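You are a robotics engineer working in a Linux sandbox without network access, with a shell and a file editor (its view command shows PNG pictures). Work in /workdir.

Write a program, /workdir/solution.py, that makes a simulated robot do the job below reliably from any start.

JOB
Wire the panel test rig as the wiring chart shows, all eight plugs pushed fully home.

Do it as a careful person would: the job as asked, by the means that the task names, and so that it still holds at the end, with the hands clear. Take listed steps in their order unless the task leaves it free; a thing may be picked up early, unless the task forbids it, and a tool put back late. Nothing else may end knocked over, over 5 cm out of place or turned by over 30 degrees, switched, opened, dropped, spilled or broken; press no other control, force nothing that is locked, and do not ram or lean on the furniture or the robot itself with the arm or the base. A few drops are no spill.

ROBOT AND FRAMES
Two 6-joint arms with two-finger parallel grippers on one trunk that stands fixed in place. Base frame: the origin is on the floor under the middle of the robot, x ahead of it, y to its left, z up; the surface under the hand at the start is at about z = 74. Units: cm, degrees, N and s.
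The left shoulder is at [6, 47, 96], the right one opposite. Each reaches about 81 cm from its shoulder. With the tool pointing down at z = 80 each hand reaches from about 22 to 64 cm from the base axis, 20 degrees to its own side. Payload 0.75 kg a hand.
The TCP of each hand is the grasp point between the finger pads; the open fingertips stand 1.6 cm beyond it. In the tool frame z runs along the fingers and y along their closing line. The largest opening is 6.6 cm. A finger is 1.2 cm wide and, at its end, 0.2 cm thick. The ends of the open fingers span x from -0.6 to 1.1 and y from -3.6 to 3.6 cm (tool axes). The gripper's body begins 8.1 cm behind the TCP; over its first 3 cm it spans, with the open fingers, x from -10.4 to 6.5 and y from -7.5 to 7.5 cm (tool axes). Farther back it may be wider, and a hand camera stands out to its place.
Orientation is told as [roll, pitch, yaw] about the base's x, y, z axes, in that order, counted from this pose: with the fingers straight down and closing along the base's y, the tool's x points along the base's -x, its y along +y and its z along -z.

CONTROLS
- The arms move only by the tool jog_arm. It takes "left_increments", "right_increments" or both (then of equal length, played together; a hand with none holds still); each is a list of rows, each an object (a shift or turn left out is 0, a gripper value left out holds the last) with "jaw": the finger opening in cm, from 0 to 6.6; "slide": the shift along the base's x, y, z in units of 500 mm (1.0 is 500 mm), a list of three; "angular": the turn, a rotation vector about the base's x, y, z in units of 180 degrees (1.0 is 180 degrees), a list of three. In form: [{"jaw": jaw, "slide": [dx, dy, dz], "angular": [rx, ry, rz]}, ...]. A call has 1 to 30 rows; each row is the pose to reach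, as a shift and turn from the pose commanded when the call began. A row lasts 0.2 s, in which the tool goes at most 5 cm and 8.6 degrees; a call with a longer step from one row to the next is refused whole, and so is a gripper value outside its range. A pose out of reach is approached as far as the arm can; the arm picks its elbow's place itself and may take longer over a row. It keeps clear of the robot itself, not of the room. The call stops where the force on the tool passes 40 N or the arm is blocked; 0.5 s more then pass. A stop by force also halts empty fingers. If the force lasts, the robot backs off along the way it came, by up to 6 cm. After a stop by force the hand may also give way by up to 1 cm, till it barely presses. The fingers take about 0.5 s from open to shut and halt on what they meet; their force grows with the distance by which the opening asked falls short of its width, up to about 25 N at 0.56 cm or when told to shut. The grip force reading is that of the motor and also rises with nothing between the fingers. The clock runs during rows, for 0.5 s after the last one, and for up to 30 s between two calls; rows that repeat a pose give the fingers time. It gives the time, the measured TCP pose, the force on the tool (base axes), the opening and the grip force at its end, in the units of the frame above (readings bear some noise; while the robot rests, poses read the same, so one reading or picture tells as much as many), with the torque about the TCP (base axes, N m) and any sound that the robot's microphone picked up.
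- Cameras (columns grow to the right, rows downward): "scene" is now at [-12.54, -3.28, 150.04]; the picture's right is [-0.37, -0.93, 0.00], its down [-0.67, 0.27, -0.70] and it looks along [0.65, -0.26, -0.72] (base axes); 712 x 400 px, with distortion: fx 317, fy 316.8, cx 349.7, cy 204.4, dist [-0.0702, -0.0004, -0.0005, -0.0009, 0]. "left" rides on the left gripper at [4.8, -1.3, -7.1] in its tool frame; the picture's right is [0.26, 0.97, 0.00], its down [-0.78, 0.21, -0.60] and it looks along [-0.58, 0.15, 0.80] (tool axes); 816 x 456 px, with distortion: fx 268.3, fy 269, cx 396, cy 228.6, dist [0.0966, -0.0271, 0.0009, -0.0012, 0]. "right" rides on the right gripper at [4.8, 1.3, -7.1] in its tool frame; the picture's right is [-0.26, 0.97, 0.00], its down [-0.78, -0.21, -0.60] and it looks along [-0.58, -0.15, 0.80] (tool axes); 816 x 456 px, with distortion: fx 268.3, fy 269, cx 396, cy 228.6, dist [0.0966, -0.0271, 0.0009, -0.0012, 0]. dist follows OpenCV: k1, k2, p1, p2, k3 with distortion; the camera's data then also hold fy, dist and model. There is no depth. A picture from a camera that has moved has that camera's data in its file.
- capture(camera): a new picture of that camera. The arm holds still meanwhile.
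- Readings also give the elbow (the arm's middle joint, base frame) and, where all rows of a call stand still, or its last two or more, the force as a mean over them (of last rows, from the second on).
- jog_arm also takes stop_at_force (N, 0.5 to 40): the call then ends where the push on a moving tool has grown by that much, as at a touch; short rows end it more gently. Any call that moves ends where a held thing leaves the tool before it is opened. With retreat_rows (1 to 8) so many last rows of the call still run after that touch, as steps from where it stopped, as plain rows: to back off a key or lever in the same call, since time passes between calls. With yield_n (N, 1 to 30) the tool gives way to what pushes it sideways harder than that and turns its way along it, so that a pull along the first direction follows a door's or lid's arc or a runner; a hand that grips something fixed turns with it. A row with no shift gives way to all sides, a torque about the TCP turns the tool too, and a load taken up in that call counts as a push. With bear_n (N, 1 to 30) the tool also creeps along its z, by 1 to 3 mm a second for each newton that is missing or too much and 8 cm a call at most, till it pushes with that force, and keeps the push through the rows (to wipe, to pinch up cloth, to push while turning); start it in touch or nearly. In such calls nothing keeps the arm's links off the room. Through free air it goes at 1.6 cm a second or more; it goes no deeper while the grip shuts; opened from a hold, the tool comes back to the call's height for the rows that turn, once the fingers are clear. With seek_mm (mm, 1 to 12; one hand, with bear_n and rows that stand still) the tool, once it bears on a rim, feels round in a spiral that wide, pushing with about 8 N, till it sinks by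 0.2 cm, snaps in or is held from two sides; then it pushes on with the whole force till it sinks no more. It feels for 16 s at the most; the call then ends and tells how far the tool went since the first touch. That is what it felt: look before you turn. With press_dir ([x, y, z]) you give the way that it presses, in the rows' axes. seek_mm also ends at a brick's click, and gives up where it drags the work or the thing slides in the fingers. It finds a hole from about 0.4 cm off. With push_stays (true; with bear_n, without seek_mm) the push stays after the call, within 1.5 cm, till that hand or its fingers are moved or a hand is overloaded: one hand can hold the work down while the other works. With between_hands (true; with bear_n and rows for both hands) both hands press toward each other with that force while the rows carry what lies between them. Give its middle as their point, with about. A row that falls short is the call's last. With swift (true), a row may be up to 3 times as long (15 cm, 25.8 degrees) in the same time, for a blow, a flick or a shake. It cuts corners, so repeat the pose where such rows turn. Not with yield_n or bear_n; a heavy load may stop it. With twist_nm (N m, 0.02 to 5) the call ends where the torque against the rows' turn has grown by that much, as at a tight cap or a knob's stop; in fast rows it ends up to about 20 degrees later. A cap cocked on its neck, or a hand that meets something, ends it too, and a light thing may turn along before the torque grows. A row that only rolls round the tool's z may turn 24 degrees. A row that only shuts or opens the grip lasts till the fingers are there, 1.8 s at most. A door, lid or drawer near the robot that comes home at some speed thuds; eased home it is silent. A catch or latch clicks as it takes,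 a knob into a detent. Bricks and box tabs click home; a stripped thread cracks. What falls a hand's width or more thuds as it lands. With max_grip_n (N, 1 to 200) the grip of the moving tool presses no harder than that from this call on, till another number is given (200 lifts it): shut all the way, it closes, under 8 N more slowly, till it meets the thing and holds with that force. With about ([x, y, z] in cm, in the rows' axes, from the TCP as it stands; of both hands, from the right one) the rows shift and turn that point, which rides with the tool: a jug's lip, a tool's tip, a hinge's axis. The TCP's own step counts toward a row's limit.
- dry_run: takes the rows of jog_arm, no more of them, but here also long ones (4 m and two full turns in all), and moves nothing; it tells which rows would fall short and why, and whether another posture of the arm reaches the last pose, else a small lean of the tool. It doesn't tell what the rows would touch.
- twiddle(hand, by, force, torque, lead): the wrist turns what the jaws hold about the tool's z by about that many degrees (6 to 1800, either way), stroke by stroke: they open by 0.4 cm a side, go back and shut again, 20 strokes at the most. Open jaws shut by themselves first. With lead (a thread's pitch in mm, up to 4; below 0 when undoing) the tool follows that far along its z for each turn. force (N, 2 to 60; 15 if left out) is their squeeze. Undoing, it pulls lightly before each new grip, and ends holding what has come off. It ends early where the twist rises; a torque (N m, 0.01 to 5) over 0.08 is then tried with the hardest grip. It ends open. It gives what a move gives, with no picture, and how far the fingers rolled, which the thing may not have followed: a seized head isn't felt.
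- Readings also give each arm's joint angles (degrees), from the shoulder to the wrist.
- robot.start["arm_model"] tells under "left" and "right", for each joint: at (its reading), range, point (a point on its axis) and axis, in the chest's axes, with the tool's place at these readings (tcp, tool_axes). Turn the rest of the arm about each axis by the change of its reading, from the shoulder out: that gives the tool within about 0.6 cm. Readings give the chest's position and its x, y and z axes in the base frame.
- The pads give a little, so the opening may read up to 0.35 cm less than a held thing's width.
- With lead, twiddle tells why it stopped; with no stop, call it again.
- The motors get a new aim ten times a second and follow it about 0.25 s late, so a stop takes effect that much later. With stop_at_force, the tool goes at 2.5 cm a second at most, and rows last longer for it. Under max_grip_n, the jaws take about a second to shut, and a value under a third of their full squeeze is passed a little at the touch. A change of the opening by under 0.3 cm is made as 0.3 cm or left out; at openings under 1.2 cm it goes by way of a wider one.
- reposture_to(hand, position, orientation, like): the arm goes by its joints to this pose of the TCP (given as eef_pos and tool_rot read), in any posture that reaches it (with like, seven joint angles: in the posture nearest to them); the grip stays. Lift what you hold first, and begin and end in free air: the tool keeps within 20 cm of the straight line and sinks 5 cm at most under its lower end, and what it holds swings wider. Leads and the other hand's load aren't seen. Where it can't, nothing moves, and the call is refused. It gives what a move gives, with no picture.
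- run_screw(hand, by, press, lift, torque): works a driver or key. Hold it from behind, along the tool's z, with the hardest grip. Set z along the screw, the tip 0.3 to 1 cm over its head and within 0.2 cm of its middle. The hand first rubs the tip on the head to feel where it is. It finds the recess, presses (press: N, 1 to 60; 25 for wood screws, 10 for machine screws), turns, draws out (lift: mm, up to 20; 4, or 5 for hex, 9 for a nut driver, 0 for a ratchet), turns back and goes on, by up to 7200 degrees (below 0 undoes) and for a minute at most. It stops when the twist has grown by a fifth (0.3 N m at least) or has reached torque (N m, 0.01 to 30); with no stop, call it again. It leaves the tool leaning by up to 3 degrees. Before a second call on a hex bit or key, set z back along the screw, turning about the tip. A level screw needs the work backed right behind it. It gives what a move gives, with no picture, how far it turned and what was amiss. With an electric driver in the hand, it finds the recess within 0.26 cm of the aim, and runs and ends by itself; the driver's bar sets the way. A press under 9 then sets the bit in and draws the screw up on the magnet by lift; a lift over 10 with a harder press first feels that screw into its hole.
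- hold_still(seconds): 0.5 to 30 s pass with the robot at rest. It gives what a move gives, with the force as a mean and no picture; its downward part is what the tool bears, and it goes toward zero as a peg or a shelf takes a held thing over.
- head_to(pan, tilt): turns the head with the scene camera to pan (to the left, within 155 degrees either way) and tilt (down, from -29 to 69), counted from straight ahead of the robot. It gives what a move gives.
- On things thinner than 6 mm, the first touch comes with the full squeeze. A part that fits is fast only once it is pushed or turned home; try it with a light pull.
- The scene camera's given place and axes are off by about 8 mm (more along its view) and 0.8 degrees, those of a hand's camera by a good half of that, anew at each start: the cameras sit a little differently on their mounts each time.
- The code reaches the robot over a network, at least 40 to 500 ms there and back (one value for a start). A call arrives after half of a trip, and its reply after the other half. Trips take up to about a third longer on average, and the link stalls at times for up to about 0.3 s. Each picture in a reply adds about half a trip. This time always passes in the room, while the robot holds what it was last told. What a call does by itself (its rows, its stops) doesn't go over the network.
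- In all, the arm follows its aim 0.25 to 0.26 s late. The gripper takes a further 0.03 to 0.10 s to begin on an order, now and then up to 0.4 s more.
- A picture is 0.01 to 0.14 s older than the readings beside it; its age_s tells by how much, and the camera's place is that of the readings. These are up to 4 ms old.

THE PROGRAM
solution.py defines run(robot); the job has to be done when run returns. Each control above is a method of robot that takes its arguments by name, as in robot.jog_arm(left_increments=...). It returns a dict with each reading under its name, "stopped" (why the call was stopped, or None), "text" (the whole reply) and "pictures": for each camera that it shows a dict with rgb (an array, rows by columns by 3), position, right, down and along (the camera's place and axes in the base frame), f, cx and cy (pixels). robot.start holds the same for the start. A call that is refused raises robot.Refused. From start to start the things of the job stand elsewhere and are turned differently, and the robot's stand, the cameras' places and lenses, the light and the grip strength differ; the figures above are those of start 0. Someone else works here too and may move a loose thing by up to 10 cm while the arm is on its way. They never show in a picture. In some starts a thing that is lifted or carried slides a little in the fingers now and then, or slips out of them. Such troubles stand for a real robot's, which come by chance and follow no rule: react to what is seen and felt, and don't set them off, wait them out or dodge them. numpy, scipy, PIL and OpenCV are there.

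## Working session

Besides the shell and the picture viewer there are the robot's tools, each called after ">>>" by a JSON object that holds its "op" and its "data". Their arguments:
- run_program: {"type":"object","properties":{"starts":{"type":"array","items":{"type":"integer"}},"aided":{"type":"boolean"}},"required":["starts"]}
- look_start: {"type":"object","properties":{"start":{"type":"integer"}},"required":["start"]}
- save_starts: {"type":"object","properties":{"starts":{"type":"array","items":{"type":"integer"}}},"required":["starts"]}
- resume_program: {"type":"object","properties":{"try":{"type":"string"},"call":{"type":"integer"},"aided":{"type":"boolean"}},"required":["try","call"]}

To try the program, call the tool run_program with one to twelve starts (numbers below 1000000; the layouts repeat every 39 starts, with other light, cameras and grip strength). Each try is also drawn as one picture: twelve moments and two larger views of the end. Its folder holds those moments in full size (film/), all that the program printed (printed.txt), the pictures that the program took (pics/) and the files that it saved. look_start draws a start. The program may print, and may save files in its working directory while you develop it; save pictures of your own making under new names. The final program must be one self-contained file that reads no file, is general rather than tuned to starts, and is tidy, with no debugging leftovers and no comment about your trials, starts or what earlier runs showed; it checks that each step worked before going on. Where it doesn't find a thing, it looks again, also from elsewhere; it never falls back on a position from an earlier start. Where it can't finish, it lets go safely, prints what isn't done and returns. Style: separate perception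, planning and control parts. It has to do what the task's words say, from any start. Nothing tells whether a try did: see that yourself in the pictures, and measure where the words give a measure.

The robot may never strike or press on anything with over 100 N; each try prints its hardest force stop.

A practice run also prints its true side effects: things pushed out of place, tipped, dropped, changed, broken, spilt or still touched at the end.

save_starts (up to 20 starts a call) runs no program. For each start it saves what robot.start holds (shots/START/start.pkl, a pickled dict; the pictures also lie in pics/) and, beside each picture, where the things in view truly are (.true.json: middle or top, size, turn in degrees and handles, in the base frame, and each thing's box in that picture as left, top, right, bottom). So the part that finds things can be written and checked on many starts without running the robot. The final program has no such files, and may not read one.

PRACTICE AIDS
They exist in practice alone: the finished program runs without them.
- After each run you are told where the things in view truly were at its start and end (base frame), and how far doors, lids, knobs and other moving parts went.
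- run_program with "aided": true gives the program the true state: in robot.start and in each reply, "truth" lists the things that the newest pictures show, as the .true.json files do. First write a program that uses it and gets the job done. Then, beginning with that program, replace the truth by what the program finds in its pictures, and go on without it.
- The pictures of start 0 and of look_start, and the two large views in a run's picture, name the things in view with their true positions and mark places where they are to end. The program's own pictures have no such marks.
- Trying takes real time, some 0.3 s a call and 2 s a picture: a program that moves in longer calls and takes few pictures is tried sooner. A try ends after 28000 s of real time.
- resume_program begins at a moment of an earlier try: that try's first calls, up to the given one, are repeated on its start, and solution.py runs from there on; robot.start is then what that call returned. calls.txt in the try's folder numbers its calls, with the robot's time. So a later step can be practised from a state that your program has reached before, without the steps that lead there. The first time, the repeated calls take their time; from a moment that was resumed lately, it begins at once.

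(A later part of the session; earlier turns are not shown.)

View /workdir/dev/sheet.png

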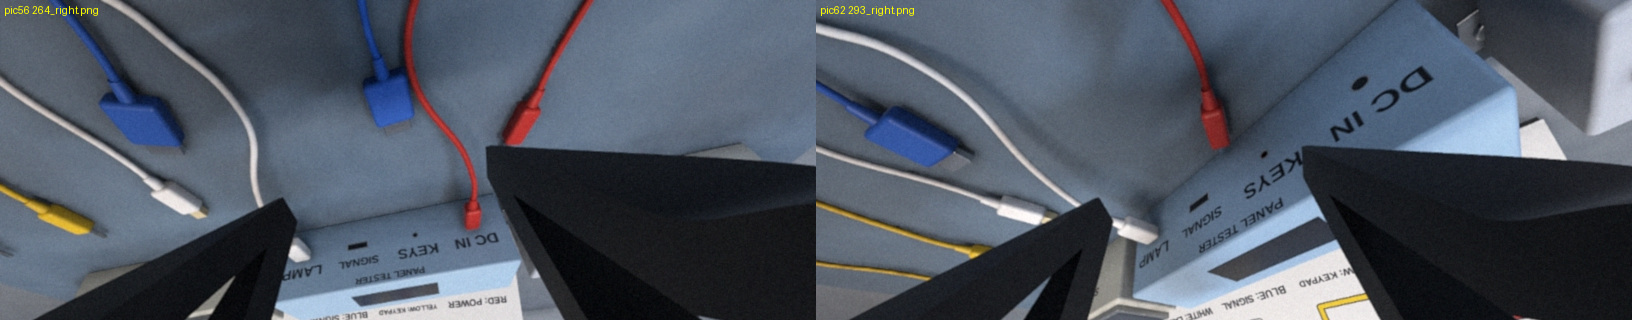

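```bash
cd /workdir && wc -l dev/src/*.py && cat dev/src/10_head.py dev/src/40_arm.py dev/src/45_plan.py
```

```text
   91 dev/src/10_head.py
  136 dev/src/20_model.py
  272 dev/src/30_view.py
  102 dev/src/32_plugs.py
  102 dev/src/34_board.py
  121 dev/src/40_arm.py
  188 dev/src/45_plan.py
  181 dev/src/50_hand.py
  330 dev/src/55_job.py
 1523 total
"""Wires the panel test rig: four leads, eight plugs, each pushed home.

Lengths are in cm.  All work is planned in the rig's frame: the origin is on the board, in
the plane of the four box fronts and in the middle of the rig; x points into the boxes, y to
the left, z up.  A plug's frame has its origin at the front of the body, x along the tip.
"""
import itertools
from collections import Counter, namedtuple
from contextlib import contextmanager
from functools import partial

import cv2
import numpy as np
from scipy.spatial.transform import Rotation


# ======================================================================================
# Geometry
# ======================================================================================

def turn(vector):
    """The rotation matrix of a rotation vector in radians."""
    return cv2.Rodrigues(np.asarray(vector, float))[0]


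def frame(rotation=np.eye(3), place=(0, 0, 0)):
    pose = np.eye(4)
    pose[:3, :3], pose[:3, 3] = rotation, place
    return pose


def posed(place=(0, 0, 0), roll=0.0, pitch=0.0, yaw=0.0):
    """A pose from a place and turns about the fixed x, y and z axes, in degrees."""
    return frame(Rotation.from_euler("xyz", [roll, pitch, yaw], degrees=True).as_matrix(), place)


def inverse(pose):
    return frame(pose[:3, :3].T, -pose[:3, :3].T @ pose[:3, 3])


def carried(pose, points):
    return np.asarray(points) @ pose[:3, :3].T + pose[:3, 3]


def shifted(pose, shift):
    return frame(pose[:3, :3], pose[:3, 3] + shift)


def nudged(pose, step):
    """The pose turned about its own origin by step[:3] and shifted by step[3:]."""
    return frame(turn(step[:3]) @ pose[:3, :3], pose[:3, 3] + step[3:])


def offset(pose, origin):
    """The step that nudges origin onto pose."""
    spin = Rotation.from_matrix(pose[:3, :3] @ origin[:3, :3].T).as_rotvec()
    return np.r_[spin, pose[:3, 3] - origin[:3, 3]]


def apart(pose, other):
    return np.linalg.norm(pose[:3, 3] - other[:3, 3])


def hinge(axis, point, angle):
    rotation = turn(axis * angle)
    return frame(rotation, point - rotation @ point)


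def heading(pose):
    """Where the pose's x axis points, in degrees about z."""
    return np.degrees(np.arctan2(pose[1, 0], pose[0, 0]))


def spread(degrees, lengths):
    """The covariance of a pose step from its standard deviations."""
    return np.diag(np.r_[np.radians(degrees) * np.ones(3), np.asarray(lengths) * np.ones(3)] ** 2)


def disc(size):
    return cv2.getStructuringElement(cv2.MORPH_ELLIPSE, (int(size) | 1,) * 2)


def blurred(image, sigma):
    return cv2.GaussianBlur(image, (0, 0), sigma)


def sampled(image, pixels, border=0.0):
    """The image's values at an array of pixel places (rows by columns by 2)."""
    return cv2.remap(image, pixels.astype(np.float32), None, cv2.INTER_LINEAR, borderValue=border)


# ---- The arms, and how they differ from their readings -------------------------------

class Arm:
    """The kinematics of one arm, in the base frame."""

    def __init__(self, start, side):
        model = start["arm_model"][side]
        chest = frame(np.array(start["chest axes"], float).T, start["chest position"])
        self.used = [i for i, axis in enumerate(model["axis"]) if np.any(axis)]
        axes = np.array(model["axis"])[self.used] @ chest[:3, :3].T
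        self.axes = axes / np.linalg.norm(axes, axis=1, keepdims=True)
        self.points = carried(chest, np.array(model["point"])[self.used])
        self.zero = np.radians(model["at"])[self.used]
        self.limits = np.radians(model["range"])[self.used]
        self.tool = chest @ frame(Rotation.from_matrix(np.array(model["tool_axes"]).T).as_matrix(), model["tcp"])

    def chain(self, joints):
        """The tool's pose and the joints' axes and points at these joint angles."""
        pose, axes, points = np.eye(4), [], []
        for axis, point, angle in zip(self.axes, self.points, joints - self.zero):
            axes.append(pose[:3, :3] @ axis)
            points.append(carried(pose, point))
            pose = pose @ hinge(axis, point, angle)
        return pose @ self.tool, np.array(axes), np.array(points)

    def solve(self, tool, joints=None):
        """Joint angles for a tool pose, and the degrees left to the nearest limit (negative: out of reach)."""
        joints = self.zero.copy() if joints is None else joints.copy()
        scale = np.r_[[20.0] * 3, [1.0] * 3]
        for _ in range(40):
            pose, axes, points = self.chain(joints)
            miss = offset(tool, pose) * scale
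            if np.abs(miss).max() < 0.01:
                return joints, np.degrees(min((joints - self.limits[:, 0]).min(), (self.limits[:, 1] - joints).min()))
            slopes = np.c_[axes, np.cross(axes, pose[:3, 3] - points)].T * scale[:, None]
            step = np.linalg.solve(slopes.T @ slopes + 0.5 * np.eye(len(joints)), slopes.T @ miss)
            joints += step / max(1.0, np.abs(step).max() / 0.3)
        return joints, -90.0


class Calibration:
    """A Kalman filter for where the rig stands and for each arm's joint offsets, sag and camera seat."""

    RIG = slice(0, 6)
    ARM = {"left": slice(6, 24), "right": slice(24, 42)}
    ARM_DOUBT = np.r_[np.radians([1.5, 1.5, 1.5, 3, 3, 3]), np.radians([0.1, 1, 1.5, 1.5, 1.5, 0.1]),
                      np.radians([0.3] * 3), [0.15] * 3]
    DRIFT = np.r_[np.radians([0.03, 0.03, 0.03, 0.1, 0.1, 0.1]), np.zeros(12)]
    VIEW_DOUBT = spread(0.08, 0.03)

    def __init__(self, arms, rig):
        self.arms, self.mounts = arms, {side: nominal_mount(side) for side in SIDES}
        self.start_over(rig)

    def start_over(self, rig):
        """Forgets all but that the rig stands somewhere about this pose."""
        self.origin, self.state = rig, np.zeros(42)
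        self.covariance = np.diag(np.r_[0.003, 0.003, 0, 0, 0, 0.5, self.ARM_DOUBT, self.ARM_DOUBT] ** 2)
        self.doubt_rig(10)

    def doubt_rig(self, distance):
        """Allows for the rig having slid by about so many cm."""
        self.covariance[self.RIG, self.RIG] += spread([0, 0, min(1.5 * distance, 5)], [distance, distance, 0])

    @property
    def rig(self):
        return nudged(self.origin, self.state[self.RIG])

    def camera(self, side, tool, joints, state=None):
        """The camera in the rig's frame when the arm reads this tool pose and these joint angles."""
        state = self.state if state is None else state
        offsets, sag, seat = state[self.ARM[side]].reshape(3, 6)
        _, axes, points = self.arms[side].chain(joints)
        levers = np.cross(axes, carried(tool, [0, 0, -9]) - points)[:, 2] / 50
        pose = inverse(nudged(self.origin, state[self.RIG]))
        for axis, point, angle in zip(axes, points, offsets + sag * levers):
            pose = pose @ hinge(axis, point, angle)
        return pose @ tool @ nudged(self.mounts[side], seat)

    def fingers(self, side, tool, joints):
        """The true tool frame in the rig's frame for these readings."""
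        return self.camera(side, tool, joints) @ inverse(self.mounts[side])

    def reading_for(self, side, fingers, joints=None):
        """The tool pose to read when the fingers are truly there, and the degrees left to a joint limit."""
        tool = self.rig @ fingers
        for _ in range(3):
            joints, margin = self.arms[side].solve(tool, joints)
            tool = tool @ inverse(self.fingers(side, tool, joints)) @ fingers
            if margin == -90:
                joints = None
        return tool, margin

    def expect(self, side, tool, joints, state=None):
        """The camera's expected pose, its slopes by the state, and its covariance."""
        state = self.state if state is None else state
        camera = self.camera(side, tool, joints, state)
        slopes = np.zeros((6, len(state)))
        for i in np.r_[self.RIG, self.ARM[side]]:
            slopes[:, i] = offset(self.camera(side, tool, joints, state + 1e-5 * np.eye(len(state))[i]), camera) / 1e-5
        return camera, slopes, slopes @ self.covariance @ slopes.T + self.VIEW_DOUBT

    def age(self, side, distance):
        """Allows for the play that an arm picks up as it moves."""
        part = self.ARM[side]
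        self.covariance[part, part] += np.diag(self.DRIFT ** 2) * min(distance / 5, 2.0)

    def learn(self, side, tool, joints, camera, covariance):
        """Takes in a camera pose that was fitted to a picture with the expectation as its prior."""
        state = self.state
        for _ in range(3):
            expected, slopes, doubt = self.expect(side, tool, joints, state)
            if state is self.state:
                first_doubt = doubt
            gain = self.covariance @ slopes.T @ np.linalg.inv(doubt)
            state = self.state + gain @ (offset(camera, expected) + slopes @ (state - self.state))
        information = np.linalg.inv(covariance) - np.linalg.inv(first_doubt)
        covariance = np.linalg.inv(information + np.linalg.inv(doubt))
        self.state, self.covariance = state, self.covariance - gain @ (doubt - covariance) @ gain.T


# ======================================================================================
# Planning
# ======================================================================================

# One plug taken by one hand to a goal: into the socket at that end of its lead, or (end None) onto the board.
Move = namedtuple("Move", "colour side lean plug goal end")

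# One hand with one lean of its tool: what it costs to take and to leave the left and the right plug.
Way = namedtuple("Way", "side lean fixed take leave goals")


def swung(yaw):
    """Turns a plug about the middle of its body."""
    return MIDDLE @ posed(yaw=yaw) @ inverse(MIDDLE)


def grip_pose(lean):
    """The tool in a plug's frame: from above, leaning back by so many degrees, the fingertips below the axis."""
    tool = posed(pitch=-lean) @ FINGERS_DOWN
    return shifted(tool, np.array([-1.7, 0, -0.3]) - carried(tool, FINGERTIP))


def hover_pose(lean):
    """The tool in a plug's frame for a close look at it."""
    return shifted(grip_pose(lean), [-3, 0, 8.5])


def fouls(tool, gap, plugs):
    """Whether fingers that come straight down to a pose, so far open, pass too near to a plug in a socket."""
    edges = np.linspace(WEDGE[:3], WEDGE[3:], 16).reshape(-1, 3)
    points = carried(tool, np.concatenate(both_fingers(edges, gap)))
    low = points[(points[:, 2] < SOCKET_HEIGHT + 1.2) & (points[:, 0] > -BODY_LENGTH - SLEEVE_LENGTH)]
    return any((np.abs(low[:, 1] - pose[1, 3]) < KINDS[colour].width / 2 + 1).any() for colour, pose in plugs)


def work_order(survey):
    """The stages of the job: a colour and the ends to plug in.

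    Plugs that lie before their sockets go first.  After them comes, each time, the lead
    that is laid over the least of what still has to travel.
    """
    ways = {(colour, end): (plug[1, 3], abs(plug[1, 3] - CHART[colour][end][1]))
            for colour in CHART for end, plug in enumerate(survey.loose(colour))}
    stages = [(colour, (end,)) for (colour, end), (_, way) in ways.items() if way < 8]
    ways = {key: entry for key, entry in ways.items() if entry[1] >= 8}
    left = list(CHART)

    def buried(colour):
        (_, high), (_, low) = CHART[colour]
        return sum(way for (other, _), (y, way) in ways.items() if other != colour and other in left and low < y < high)

    while left:
        left.remove(colour := min(left, key=buried))
        stages.append((colour, (0, 1)))
    return stages


class Planner:
    """Finds the cheapest chain of moves that takes a lead to its sockets, and gives the first of them.

    A lead that has far to go is walked there, one plug at a time, by whichever hand can reach it.
    """

    LEANS = {20: 0.0, 30: 0.2, 0: 0.3}      # of the tool, with their costs
    ROLLS = {0: 0.0, 15: 0.1, 30: 0.3}      # of a round plug in its socket
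    EASY_REACH, FULL_REACH = 54.0, 58.6     # from the shoulder to the wrist
    EASY_SPAN, FULL_SPAN = 21.0, 27.0       # between the two plugs of a lead
    SITES = np.array(list(itertools.product(np.arange(-6.4, -17, -2.5), np.arange(-36, 36.1))))  # for a plug's middle
    YAWS = np.arange(-75, 76, 15)

    def __init__(self, calibration):
        self.calibration = calibration
        self.failures = Counter()
        self.visits = {(colour, end): np.zeros(len(self.SITES)) for colour in CHART for end in (0, 1)}

    def avoid(self, move):
        """Makes a way of holding a plug that has failed less attractive."""
        self.failures[move.colour, move.side, move.lean] += 1

    def effort(self, side, tools):
        """The cost of each true tool pose for one arm; infinite if out of reach or in the way of something."""
        def placed(poses, points):
            return np.einsum("nij,pj->npi", poses[:, :3, :3], points) + poses[:, None, :3, 3]

        hand, at_base = placed(tools, HAND), self.calibration.rig @ tools
        blocked = ((hand[..., 0] > -0.6) & (hand[..., 2] < BOX_HEIGHT + 0.6)).any(1)
        blocked |= (placed(at_base, HAND_BACK)[..., 0] < PLATE_FRONT + 2.5).any(1)
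        wrists = at_base[:, :3, 3] - WRIST * at_base[:, :3, 2]
        reach = np.linalg.norm(wrists - self.calibration.arms[side].points[1], axis=1)
        strain = np.maximum(reach - self.EASY_REACH, 0) / (self.FULL_REACH - self.EASY_REACH)
        return np.where((strain < 1) & ~blocked, 0.6 * strain ** 2, np.inf)

    def clutter(self, survey, width, colour=None):
        """The cost of each site on the board for a thing so wide, from the leads of other colours that lie there."""
        others = np.any([cover for other, cover in survey.covers.items() if other != colour], 0)
        layer = (others + 0.03 * ~survey.shown).astype(np.float32)
        area = cv2.boxFilter(layer, -1, (int(10 * width) + 34, 56), normalize=False) * BoardMap.CELL ** 2
        costs = 0.5 * area[tuple(np.round((self.SITES - BoardMap.CORNER[:2]) / BoardMap.CELL).astype(int).T)]
        for plug in survey.sightings:
            if plug.colour != colour:
                room = [5.5, (width + KINDS[plug.colour].width) / 2 + 1.6]
                costs[(np.abs(self.SITES - (plug.pose @ MIDDLE)[:2, 3]) < room).all(1)] = np.inf
        return costs + 0.03 * np.abs(self.SITES[:, 0] + 8)

    def pairing(self, colour, places):
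        """For each pair of places of the left and the right plug: its cost, and how the cable turns the two.

        They never change sides, since that would twist the cable and tip them over.
        """
        middles = (places @ MIDDLE)[:, :3, 3]
        chords = middles[:, None] - middles[None]
        span, room = np.linalg.norm(chords, axis=2), chords[..., 1] - KINDS[colour].width
        strain = np.maximum(span - self.EASY_SPAN, 0) / (self.FULL_SPAN - self.EASY_SPAN)
        costs = np.where((strain < 1) & (room > 2.2), 0.8 * strain ** 2 + 0.1 * np.maximum(4 - room, 0), np.inf)
        slant, opening = 0.5 * np.degrees(np.arctan2(-chords[..., 0], chords[..., 1])), 1.8 * (span - 9)
        return costs, np.clip([slant + opening, slant - opening], -60, 60)

    def way(self, colour, side, lean, places, yaws, clutter):
        """What it costs to take each plug from each pair of places, and to leave it at each place, with one hold."""
        grip, indices = grip_pose(lean), np.indices(yaws.shape[1:])
        efforts = np.array([self.effort(side, places @ swung(yaw) @ grip) for yaw in self.YAWS])
        likely = 0.5 * efforts[1:-1] + 0.25 * (np.minimum(efforts[:-2], 3) + np.minimum(efforts[2:], 3))
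        likely[:, :2] = np.inf
        fixed = 1 + self.LEANS[lean] + 0.15 * self.failures[colour, side, lean] ** 2
        take = fixed + likely[np.round((yaws - self.YAWS[1]) / 15).astype(int), indices]
        goals, leave = places.copy(), np.full((2, len(places)), np.inf)
        for end in (0, 1):
            leave[end, 4:] = efforts[len(self.YAWS) // 2, 4:] + clutter + 0.15 * self.visits[colour, end] ** 2
            for roll, extra in self.ROLLS.items():
                goal = places[end] @ posed(roll=-roll * SIDES[side])
                effort = self.effort(side, (goal @ grip)[None])[0] + extra
                if effort < leave[end, end] and (KINDS[colour].round or not roll):
                    goals[end], leave[end, end] = goal, effort
        return Way(side, lean, fixed, take, leave, goals)

    def feasible(self, move):
        """Whether the arm's joints allow the poses of a move."""
        grip = grip_pose(move.lean)
        return self.effort(move.side, (move.goal @ grip)[None])[0] < np.inf and all(
            self.calibration.reading_for(move.side, plug @ tool)[1] > 3
            for plug in (move.plug, move.goal) for tool in (grip, hover_pose(move.lean)))

    def foothold(self, side, socket, survey):
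        """The pose in which a hand can press the board down, clear of the leads and of the hand at a socket."""
        away = SIDES[side] * (self.SITES[:, 1] - socket[1, 3])
        tools = np.array([posed((x, y, 0), pitch=-10) @ FINGERS_DOWN @ frame(place=-FINGERTIP) for x, y in self.SITES])
        costs = self.effort(side, tools) + 3 * self.clutter(survey, 1.0) + 0.02 * away
        costs[(away < 21) | (self.SITES[:, 0] > -8)] = np.inf
        return tools[costs.argmin()] if costs.min() < np.inf else None

    def next_move(self, colour, plugs, ends, survey):
        """Plugs are the poses of the left and right plug, None if it is home; ends are those to plug in."""
        sockets = [seated(y) for _, y in CHART[colour]]
        places = np.array(sockets + [lying(colour, *((sockets[0] if plug is None else plug) @ MIDDLE)[:2, 3])
                                     for plug in plugs] + [lying(colour, x, y) for x, y in self.SITES])
        places[2:] = places[2:] @ inverse(MIDDLE)
        (pairing, yaws), clutter = self.pairing(colour, places), self.clutter(survey, KINDS[colour].width, colour)
        ways = [self.way(colour, side, lean, places, yaws, clutter) for side in SIDES for lean in self.LEANS]

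        done = np.ones(pairing.shape, bool)
        for end in ends:
            done &= np.expand_dims(np.arange(len(places)) == end, 1 - end)
        remaining = np.where(done, 0.0, np.inf)
        for _ in range(9):
            after = remaining + pairing
            for way in ways:
                remaining = np.minimum(remaining, way.take[0] + (way.leave[0][:, None] + after).min(0)[None])
                remaining = np.minimum(remaining, way.take[1] + (way.leave[1][None] + after).min(1)[:, None])

        now = [end if plug is None else 2 + end for end, plug in enumerate(plugs)]
        after, options = remaining + pairing, []
        for way, end in itertools.product(ways, (end for end in (0, 1) if plugs[end] is not None)):
            pairs = np.s_[now[0], :] if end else np.s_[:, now[1]]
            costs = way.fixed + self.effort(way.side, (plugs[end] @ grip_pose(way.lean))[None]) + way.leave[end]
            costs += after[pairs]
            costs[4:][np.linalg.norm(self.SITES - (plugs[end] @ MIDDLE)[:2, 3], axis=1) < 2.5] = np.inf
            options += [(costs[goal], way, end, goal, yaws[end][pairs][goal])
                        for goal in costs.argsort()[:3] if costs[goal] < np.inf]
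        for _, way, end, goal, yaw in sorted(options, key=lambda option: option[0]):
            for share in (0,) if goal == end else (0.8, 0.4, 0):
                move = Move(colour, way.side, way.lean, plugs[end], way.goals[goal] @ swung(share * yaw),
                            end if goal == end else None)
                if self.feasible(move):
                    if move.end is None:
                        self.visits[colour, end] += np.linalg.norm(self.SITES - self.SITES[goal - 4], axis=1) < 2.6
                    return move
```

```bash
cd /workdir && cat dev/src/50_hand.py
```

```text
# ======================================================================================
# Control
# ======================================================================================

class Setback(Exception):
    """A step has not gone as planned; the job goes on from a new look at the board."""


class RigMoved(Setback):
    """The box fronts are not where they were."""


class Hand:
    """Moves one hand in the rig's frame and takes its pictures."""

    PLAY = np.radians([0.9, 2.4, 1.5, 0.8, 0.8, 0.8])        # enough of a turn to free each joint from its friction
    STIFFNESS = np.array([80, 90, 150, 60, 130, 20])         # of the joints, in N m per radian
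    PUSH_STEP, SEATING_PUSH, HARDEST_PUSH = 2.5, 15.0, 31.0  # N

    def __init__(self, robot, side, readings, calibration, fronts):
        self.robot, self.side, self.readings = robot, side, readings
        self.calibration, self.fronts = calibration, fronts
        self.arm = calibration.arms[side]
        self.last_look = self.tool
        self.held = None      # the pose of the plug between the fingers, in their frame
        self.snapped = False  # whether that plug has been heard to snap into its socket

    def read(self, name):
        return np.array(self.readings[f"{self.side}_{name}"], float)

    @property
    def tool(self):
        return posed(self.read("eef_pos"), *self.read("tool_rot")) @ FINGERS_DOWN

    @property
    def joints(self):
        return np.radians(self.read("joint angles"))[self.arm.used]

    @property
    def gap(self):
        return float(self.read("finger_gap"))

    @property
    def mount(self):
        return self.calibration.mounts[self.side]

    @property
    def fingers(self):
        return self.calibration.fingers(self.side, self.tool, self.joints)

    def jog(self, steps, jaw=None, **options):
        """Plays pose steps (base axes, each counted from the start of the call)."""
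        rows = [{"angular": (step[:3] / np.pi).tolist(), "slide": (step[3:] / 50).tolist()} for step in steps]
        if jaw is not None:
            rows[0]["jaw"] = jaw
        try:
            reply = self.robot.jog_arm(**{f"{self.side}_increments": rows}, **options)
        except self.robot.Refused as refusal:
            raise Setback(f"a move was refused: {refusal}") from refusal
        self.readings.update(reply)
        self.snapped |= "snap" in str(reply.get("heard"))
        return reply

    def follow(self, tools, jaw=None, pace=3.0):
        """Goes through tool poses (as they are to read) at so many cm a row, easing in and out."""
        corners = np.array([np.zeros(6)] + [offset(tool, self.tool) for tool in tools])
        legs = np.diff(corners, axis=0)
        lengths = np.maximum(np.linalg.norm(legs[:, 3:], axis=1) / pace, np.linalg.norm(legs[:, :3], axis=1) / 0.11)
        way = np.r_[0, np.cumsum(lengths + 1e-6)]
        shares = np.linspace(0, 1, int(np.ceil(way[-1] * 1.25 + 2)))[1:]
        shares = np.r_[shares - 0.25 * np.sin(2 * np.pi * shares) / (2 * np.pi), 1]
        steps = np.stack([np.interp(shares * way[-1], way, column) for column in corners.T], 1)
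        done = np.eye(4)
        for begin in range(0, len(steps), 30):
            part = [nudged(np.eye(4), step) for step in steps[begin:begin + 30]]
            stopped = self.jog([offset(pose, done) for pose in part], jaw)["stopped"]
            if stopped:
                raise Setback(stopped)
            done = part[-1]

    def reading_for(self, fingers):
        tool, margin = self.calibration.reading_for(self.side, fingers, self.joints)
        if margin < 0:
            raise Setback(f"a pose is out of the {self.side} hand's reach")
        return tool

    def move(self, *targets, **options):
        """Takes the fingers through true poses in the rig's frame."""
        self.follow([self.reading_for(target) for target in targets], **options)

    def settle(self, target, **options):
        """Comes to a pose, and again where friction has held a joint back."""
        for _ in range(4):
            self.move(target, **options)
            if apart(self.fingers, target) < 0.5:
                break

    def run_up(self, target):
        """Backs off and comes to a pose along x, so that friction holds each joint the same way every time."""
        tool = self.reading_for(target)
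        joints, _ = self.arm.solve(tool, self.joints)
        back, _ = self.arm.solve(shifted(tool, -2.0 * self.calibration.rig[:3, 0]), joints)
        sweep = np.sign(joints - back) * np.maximum(np.abs(joints - back), self.PLAY)
        self.follow([self.arm.chain(joints - sweep)[0], tool], pace=1.0)

    def grip(self, jaw):
        self.jog([np.zeros(6)] * 2, jaw)

    def spring(self, force):
        """The step of the command with which the soft joints push toward the boxes with this force."""
        _, axes, points = self.arm.chain(self.joints)
        slopes = np.c_[axes, np.cross(axes, self.tool[:3, 3] - points)].T
        return slopes @ (slopes[3:].T @ self.calibration.rig[:3, 0] * force / 100 / self.STIFFNESS)

    def press(self, home, tip):
        """Pushes a plug straight in, ever harder till it snaps in; eases off and tells how far short of home it stays.

        Home is where the fingers then are; tip is how far short of that they stay if the plug misses its socket.
        """
        aim, along = self.reading_for(home), self.calibration.rig[:3, 0]
        load, gained, miss = 0.0, 0.0, offset(aim, self.tool)
        while load < (limit := self.SEATING_PUSH if self.snapped else self.HARDEST_PUSH):
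            short, push = miss[3:] @ along, -self.read("force") @ along
            at_mouth = short > tip - 0.25
            if short < -0.15 or push > limit or (at_mouth and load > 12):
                break
            steering = np.r_[0.5 * miss[:3], gained * along + 1.5 * at_mouth * (miss[3:] - short * along)]
            step = self.spring(self.PUSH_STEP) + steering
            stopped = self.jog([step / 2, step, step])["stopped"]
            load, miss = load + self.PUSH_STEP, offset(aim, self.tool)
            gained = np.clip(short - miss[3:] @ along, 0, 0.3)
            if stopped:
                load = 0.0
                break
        self.jog([-self.spring(load) * share for share in (0.35, 0.7, 1, 1)])
        self.calibration.doubt_rig(0.1 + max(-miss[3:] @ along, 0))
        return miss[3:] @ along

    def bear_down(self, force):
        """Presses straight down, lightly at first, and stays so till the hand is moved again."""
        for push in (force / 4, force, force):
            stopped = self.jog([np.zeros(6)] * 9, bear_n=push, press_dir=[0, 0, -1], push_stays=True)["stopped"]
            if push == force and not stopped:
                break

    def draw_back(self, distance):
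        """Goes straight away from the boxes; each joint first takes up its play."""
        here = self.arm.chain(self.joints)[0]
        way = self.arm.solve(shifted(here, -distance * self.calibration.rig[:3, 0]), self.joints)[0] - self.joints
        begin = self.joints + 0.7 * self.PLAY * np.sign(way)
        self.jog([offset(self.arm.chain(begin + share * way)[0], here) for share in np.linspace(0, 1, 6)])

    def picture(self):
        """A picture, posed by the arm's readings."""
        view = View(self.robot.capture(camera=self.side)["pictures"][self.side], self.gap)
        view.mask_fingers(self.mount)
        view.pose = self.fingers @ self.mount
        return view

    def look(self, plugs):
        """A picture whose pose is refined by the box fronts; plugs are those that may hide them."""
        view = self.picture()
        for slide, enough in ((0, 0.8), (1.0, 0.6)):
            self.calibration.doubt_rig(slide)
            likeness, ink = self.locate(view, self.tool, self.joints, plugs)
            if likeness > enough or ink < 2:
                return view
        raise RigMoved("the rig is not where it was")

    def locate(self, view, tool, joints, plugs):
        """Matches a view with the box fronts and learns from it; gives the likeness and the ink seen."""
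        self.calibration.age(self.side, apart(tool, self.last_look))
        self.last_look = tool
        expected, _, doubt = self.calibration.expect(self.side, tool, joints)
        camera, covariance, likeness, ink, view.located = self.fronts.match(view, expected, doubt, solids_of(plugs))
        view.pose = camera if view.located else expected
        if view.located:
            self.calibration.learn(self.side, tool, joints, camera, covariance)
        return likeness, ink
```

```bash
cd /workdir && cat dev/src/55_job.py
```

```text
class Job:
    """Looks, plans one move, carries it out and checks it, till every socket holds its plug."""

    CARRY = 7.0               # the height above the board of a plug on its way
    HOME = 0.11               # the widest gap between a plug and its box that counts as home
    PLAY = 0.2                # how far back a plug can stand and still be latched
    HOLDING_FORCE = 22.0      # N, with which the free hand presses the rig down
    MOST_PUSHES = 5           # on one plug
    MOST_MOVES = 18           # with one lead
    MOST_SETBACKS = 8         # with one lead

    def __init__(self, robot):
        readings, fronts = dict(robot.start), Fronts()
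        self.search_about = posed((50, -12, 75))  # the bench before the robot
        self.stances = itertools.cycle(((35, 93, -20), (37, 89, -28), (40, 95, -20)))  # x, z and pitch for the search
        self.calibration = Calibration({side: Arm(robot.start, side) for side in SIDES}, self.search_about)
        self.hands = {side: Hand(robot, side, readings, self.calibration, fronts) for side in SIDES}
        self.planner = Planner(self.calibration)
        self.rig_known = self.rig_slides = False
        self.last_survey = Survey()
        self.aimed = {}           # for each socket, by colour and end: the last move that took a plug to it
        self.plugged = {}         # for those that are filled: the pose of the plug
        self.latched = set()      # those whose plugs were heard to snap in
        self.checked = set()      # those that were looked at after the last move
        self.pushes, self.moves, self.setbacks = Counter(), Counter(), Counter()

    @property
    def in_sockets(self):
        return [(colour, pose) for (colour, _), pose in self.plugged.items()]

    def open_ends(self, colour):
        return [end for end in (0, 1) if (colour, end) not in self.plugged]

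    def is_home(self, socket):
        return socket in self.plugged and -self.plugged[socket][0, 3] < self.HOME

    def needs_push(self, socket):
        fast = socket in self.latched and self.is_home(socket)
        return socket in self.plugged and not fast and self.pushes[socket] < self.MOST_PUSHES

    def needs_work(self, colour, ends):
        hopeless = self.moves[colour] >= self.MOST_MOVES or self.setbacks[colour] >= self.MOST_SETBACKS
        return not hopeless and any(end in self.open_ends(colour) or self.needs_push((colour, end)) for end in ends)

    # ---- Looking ---------------------------------------------------------------------

    def find_rig(self):
        """Locates the rig, and measures each camera's seat and each arm's errors against it."""
        self.calibration.start_over(self.search_about)
        x, z, pitch = next(self.stances)
        self.hands["left"].follow([posed((36, 24, 98), pitch=-20) @ FINGERS_DOWN], jaw=WIDE_OPEN)
        for side, places, yaw in (("right", (-10, -24), 0), ("left", (7, 17), -15)):
            hand, views = self.hands[side], []
            for y in places:
                hand.follow([posed((x, y, z), pitch=pitch, yaw=yaw) @ FINGERS_DOWN], jaw=WIDE_OPEN)
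                views.append((hand.picture(), hand.tool, hand.joints))
            self.calibration.mounts[side] = fit_mount([view for view, _, _ in views], side)
            for view, tool, joints in views + views[:1]:
                if not view.located:
                    view.mask_fingers(hand.mount)
                    hand.locate(view, tool, joints, self.in_sockets)
            if not any(view.located for view, _, _ in views):
                raise RigMoved(f"the {side} camera does not find the rig")
            self.park(hand)
        self.rig_known, self.search_about = True, self.calibration.rig

    def park(self, hand, x=-20.0, aside=20.0):
        """Takes a hand up to its own side, from where it overlooks the board."""
        y = SIDES[hand.side] * aside - self.calibration.rig[1, 3]
        target = posed((x, y, 31), pitch=-7, yaw=-8 * SIDES[hand.side]) @ FINGERS_DOWN
        if apart(target, hand.fingers) > 2:
            hand.move(target, jaw=WIDE_OPEN)

    def survey(self, colours):
        """Looks over the board till the loose plugs of these colours are all found."""
        survey = self.last_survey = Survey()
        for x, aside in ((-20, 20), (-14, 12), (-27, 16), (-18, 32)):
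            for hand in self.hands.values():
                self.park(hand, x, aside)
                survey.add(BoardMap(hand.look(self.in_sockets), self.in_sockets))
                self.park(hand)
            if all(len(survey.loose(colour)) >= len(self.open_ends(colour)) for colour in colours):
                break
        return survey

    def look_at_held(self, hand, move):
        """Looks at the socket, from higher up if the fingers hide it, and at how the plug sits between them."""
        for _ in range(3):
            view = hand.look(self.in_sockets + [(move.colour, hand.fingers @ hand.held)])
            if view.located:
                break
            hand.move(shifted(hand.fingers, [-1, 0, 2.5]), pace=1.5)
        else:
            raise Setback(f"the socket for the {move.colour} plug is not to be made out")
        pose, quality = fit_held(view, hand.mount, move.colour, hand.held)
        hand.held = pose if quality > 0.5 else hand.held
        slip = offset(grip_pose(move.lean) @ hand.held @ MIDDLE, MIDDLE)
        if quality < 0.5 or np.linalg.norm(slip[:3]) > np.radians(18) or np.linalg.norm(slip[3:]) > 0.95:
            raise Setback(f"the {move.colour} plug has slid in the fingers")

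    def inspect(self, socket):
        """Looks at a socket and notes how its plug sits, or that it is empty."""
        move, fits = self.aimed[socket], []
        hand = self.hands[move.side]
        self.checked.add(socket)
        for away in ((-2.5, 0, 7), (-5, 0, 9)):
            hand.move(shifted(move.goal @ grip_pose(move.lean), away))
            view = hand.look(self.in_sockets)
            if view.located:
                fits.append(fit_plugged(view, move.colour, move.goal))
                if fits[-1][1] > 0.7 and -fits[-1][0][0, 3] < self.HOME:
                    break
        plugs = [pose for pose, quality in fits if quality > 0.55]
        if plugs:
            self.plugged[socket] = max(plugs, key=lambda pose: pose[0, 3])
        elif fits:
            self.plugged.pop(socket, None)
        self.park(hand)

    # ---- One move --------------------------------------------------------------------

    def take(self, hand, move):
        """Looks closely at a plug and picks it off the board."""
        hand.move(move.plug @ hover_pose(move.lean), jaw=WIDE_OPEN)
        board = BoardMap(hand.look(self.in_sockets), self.in_sockets)
        plug = board.plug_near(move.colour, (move.plug @ MIDDLE)[:3, 3])
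        if not plug:
            raise Setback(f"the {move.colour} plug is not where it was")
        move = move._replace(plug=lying(move.colour, *plug.pose[:2, 3], heading(plug.pose)))
        if fouls(move.plug @ grip_pose(move.lean), KINDS[move.colour].width + 2.0, self.in_sockets):
            self.pull_clear(hand, move)
            raise Setback(f"the {move.colour} plug had to be drawn away from another")
        self.grasp(hand, move)

    @staticmethod
    def pinch(hand, target, jaw):
        """Comes straight down to a pose with the fingers so far open, and shuts them."""
        for height, pace in ((2.0, 2.0), (0.6, 1.0)):
            hand.move(shifted(target, [0, 0, height]), jaw=jaw, pace=pace)
        hand.settle(target, pace=0.6)
        hand.grip(0)

    def grasp(self, hand, move):
        self.pinch(hand, move.plug @ grip_pose(move.lean), KINDS[move.colour].width + 2.0)
        self.check_grip(hand, move.colour)
        hand.held = between_fingers(inverse(hand.fingers) @ move.plug)

    def pull_clear(self, hand, move):
        """Draws a plug away from the boxes by its cable sleeve."""
        target = move.plug @ shifted(grip_pose(move.lean), [-2, 0, -0.1])
        hand.move(shifted(target, [0, 0, 7]), jaw=1.8)
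        self.pinch(hand, target, 1.8)
        hand.move(shifted(target, [-4.5, 0, 0.3]), pace=1.0)
        self.let_go(hand, 1.8)

    @staticmethod
    def check_grip(hand, colour):
        if not -0.3 < hand.gap - KINDS[colour].width < 0.1:
            raise Setback(f"the fingers do not hold the {colour} plug")

    def carry(self, hand, colour, goal):
        """Draws the plug's tip back from any cable, lifts it over the other leads and brings it down to a goal."""
        start = hand.fingers @ hand.held @ posed((-1.5, 0, 1.5))
        way = [shifted(pose, [0, 0, self.CARRY - pose[2, 3]]) for pose in (start, goal)]
        hand.move(*(pose @ inverse(hand.held) for pose in (start, *way, goal)), pace=2.5)
        self.check_grip(hand, colour)

    def lay_down(self, hand, colour, goal):
        self.carry(hand, colour, shifted(goal, [0, 0, 1.5]))
        hand.move(shifted(goal, [0, 0, 0.1]) @ inverse(hand.held), pace=0.7)
        self.let_go(hand, KINDS[colour].width + 2.0)

    @staticmethod
    def let_go(hand, jaw):
        hand.grip(jaw)
        hand.move(shifted(hand.fingers, [-0.7, 0, 3]), shifted(hand.fingers, [-2.5, 0, 7]), pace=2.0)

    @contextmanager
    def holding_rig(self, move):
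        """Once the rig has given way to a push, the free hand presses it down while a plug goes in."""
        hand = next(hand for side, hand in self.hands.items() if side != move.side)
        spot = self.planner.foothold(hand.side, move.goal, self.last_survey) if self.rig_slides else None
        try:
            if spot is not None:
                hand.move(shifted(spot, [0, 0, 10]), shifted(spot, [0, 0, 2]), jaw=0)
                hand.move(shifted(spot, [0, 0, 0.5]), pace=0.7)
                hand.bear_down(self.HOLDING_FORCE)
            yield
        finally:
            if spot is not None:
                self.clear(hand)

    def push_home(self, hand, move, tip):
        """Presses a held plug toward its seat; if the fingers get there, lets go of it and tells so."""
        short, socket = hand.press(move.goal @ inverse(hand.held), tip), (move.colour, move.end)
        self.rig_slides |= short < -0.25 or (short < -0.1 and not hand.snapped)
        if not (hand.snapped or short < 0.3 or socket in self.plugged):
            return False
        self.plugged[socket] = shifted(move.goal, [0 if hand.snapped else -0.4, 0, 0])
        self.pushes[socket] += 1
        if hand.snapped:
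            self.latched.add(socket)
        self.let_go(hand, KINDS[move.colour].width + 1.5)
        return True

    def plug_in(self, hand, move):
        """Lines a held plug up with its socket and pushes it in, if need be more than once."""
        socket, tip = (move.colour, move.end), KINDS[move.colour].tip[0]
        self.aimed[socket], self.pushes[socket] = move, 0
        self.latched.discard(socket)
        hand.snapped = False

        def short_by(distance):
            return shifted(move.goal, [-distance, 0, 0]) @ inverse(hand.held)

        with self.holding_rig(move):
            for _ in range(self.MOST_PUSHES):
                hand.run_up(short_by(tip + 1.2))
                self.look_at_held(hand, move)
                hand.run_up(short_by(tip + 0.7))
                for distance in (0.35, 0.1, -0.2):
                    hand.move(short_by(tip + distance), pace=0.2)
                if self.push_home(hand, move, tip):
                    return
                hand.draw_back(2.0)
                self.check_grip(hand, move.colour)
        raise Setback(f"the {move.colour} plug does not go into {CHART[move.colour][move.end][0]}")

    def carry_out(self, move):
        """Takes a loose plug to its goal; after a setback it is put back where it lay."""
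        hand = self.hands[move.side]
        self.take(hand, move)
        try:
            if move.end is None:
                self.lay_down(hand, move.colour, move.goal)
            else:
                self.carry(hand, move.colour, shifted(move.goal, [-KINDS[move.colour].tip[0] - 3, 0, 0]))
                self.plug_in(hand, move)
        except Setback:
            if abs(hand.gap - KINDS[move.colour].width) < 0.3 and (move.colour, move.end) not in self.plugged:
                hand.draw_back(2.0)
                self.lay_down(hand, move.colour, move.plug)
            raise

    def push_again(self, move):
        """Takes hold of a plug that stands out of its socket and pushes it home."""
        hand, self.rig_slides = self.hands[move.side], True
        self.survey([])
        with self.holding_rig(move):
            hand.move(shifted(move.plug @ grip_pose(move.lean), [-2.5, 0, 7]), jaw=WIDE_OPEN)
            hand.look(self.in_sockets)
            self.grasp(hand, move)
            hand.snapped = (move.colour, move.end) in self.latched and -move.plug[0, 3] < self.PLAY
            self.push_home(hand, move, KINDS[move.colour].tip[0] + 1)

    # ---- The whole -------------------------------------------------------------------

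    def next_move(self, colour, ends):
        survey, open_ends = self.survey([colour]), self.open_ends(colour)
        plugs = dict(zip(open_ends, survey.loose(colour, len(open_ends))))
        if len(plugs) < len(open_ends):
            raise Setback(f"a {colour} plug is not to be seen")
        move = self.planner.next_move(colour, [plugs.get(0), plugs.get(1)], ends, survey)
        if move is None:
            raise Setback(f"the {colour} lead cannot be reached")
        return move

    def advance(self, colour, ends):
        """Makes one move toward having these ends of a lead home."""
        self.moves[colour] += 1
        self.checked.clear()
        half_in = next(filter(self.needs_push, ((colour, end) for end in ends)), None)
        move = self.aimed[half_in]._replace(plug=self.plugged[half_in]) if half_in else self.next_move(colour, ends)
        try:
            (self.push_again if half_in else self.carry_out)(move)
        except Setback:
            self.planner.avoid(move)
            raise
        if move.end is None:
            self.park(self.hands[move.side])
        else:
            self.inspect((colour, move.end))

    def clear(self, hand):
        """Takes an empty hand up and away from the rig."""
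        rise = max(14 - hand.fingers[2, 3], 0)
        hand.follow([shifted(hand.tool, [-0.3 * rise, 0, rise])], pace=2.0)
        self.park(hand)

    def withdraw(self):
        """Opens the fingers and takes both hands clear of the rig."""
        for hand in self.hands.values():
            try:
                hand.grip(min(hand.gap + 1.5, WIDE_OPEN))
                self.clear(hand)
            except Setback as reason:
                print(f"While clearing the {hand.side} hand: {reason}.")

    def wire(self):
        """Works through the stages; after a setback and at the end, every socket is looked at again."""
        stages, shaken = None, False
        while sum(self.setbacks.values()) < 3 * self.MOST_SETBACKS:
            colour = None
            try:
                if not self.rig_known:
                    self.find_rig()
                stages = stages or work_order(self.survey(CHART))
                due = [stage for stage in stages if self.needs_work(*stage)]
                unchecked = [socket for socket in self.aimed if socket not in self.checked]
                if unchecked and (shaken or not due):
                    self.inspect(unchecked[0])
                elif due:
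                    (colour, ends), shaken = due[0], False
                    self.advance(colour, ends)
                else:
                    break
            except (Setback, np.linalg.LinAlgError) as reason:
                print(f"Setback: {reason}.")
                self.setbacks[colour] += 1
                self.rig_known &= not isinstance(reason, RigMoved)
                self.withdraw()
                shaken = True


def run(robot):
    job = Job(robot)
    job.wire()
    missing = [f"{colour} plug in {name}" for colour, ends in CHART.items() for end, (name, _) in enumerate(ends)
               if not job.is_home((colour, end))]
    print("Not done: " + ", ".join(missing) + "." if missing else "All eight plugs are home.")
```

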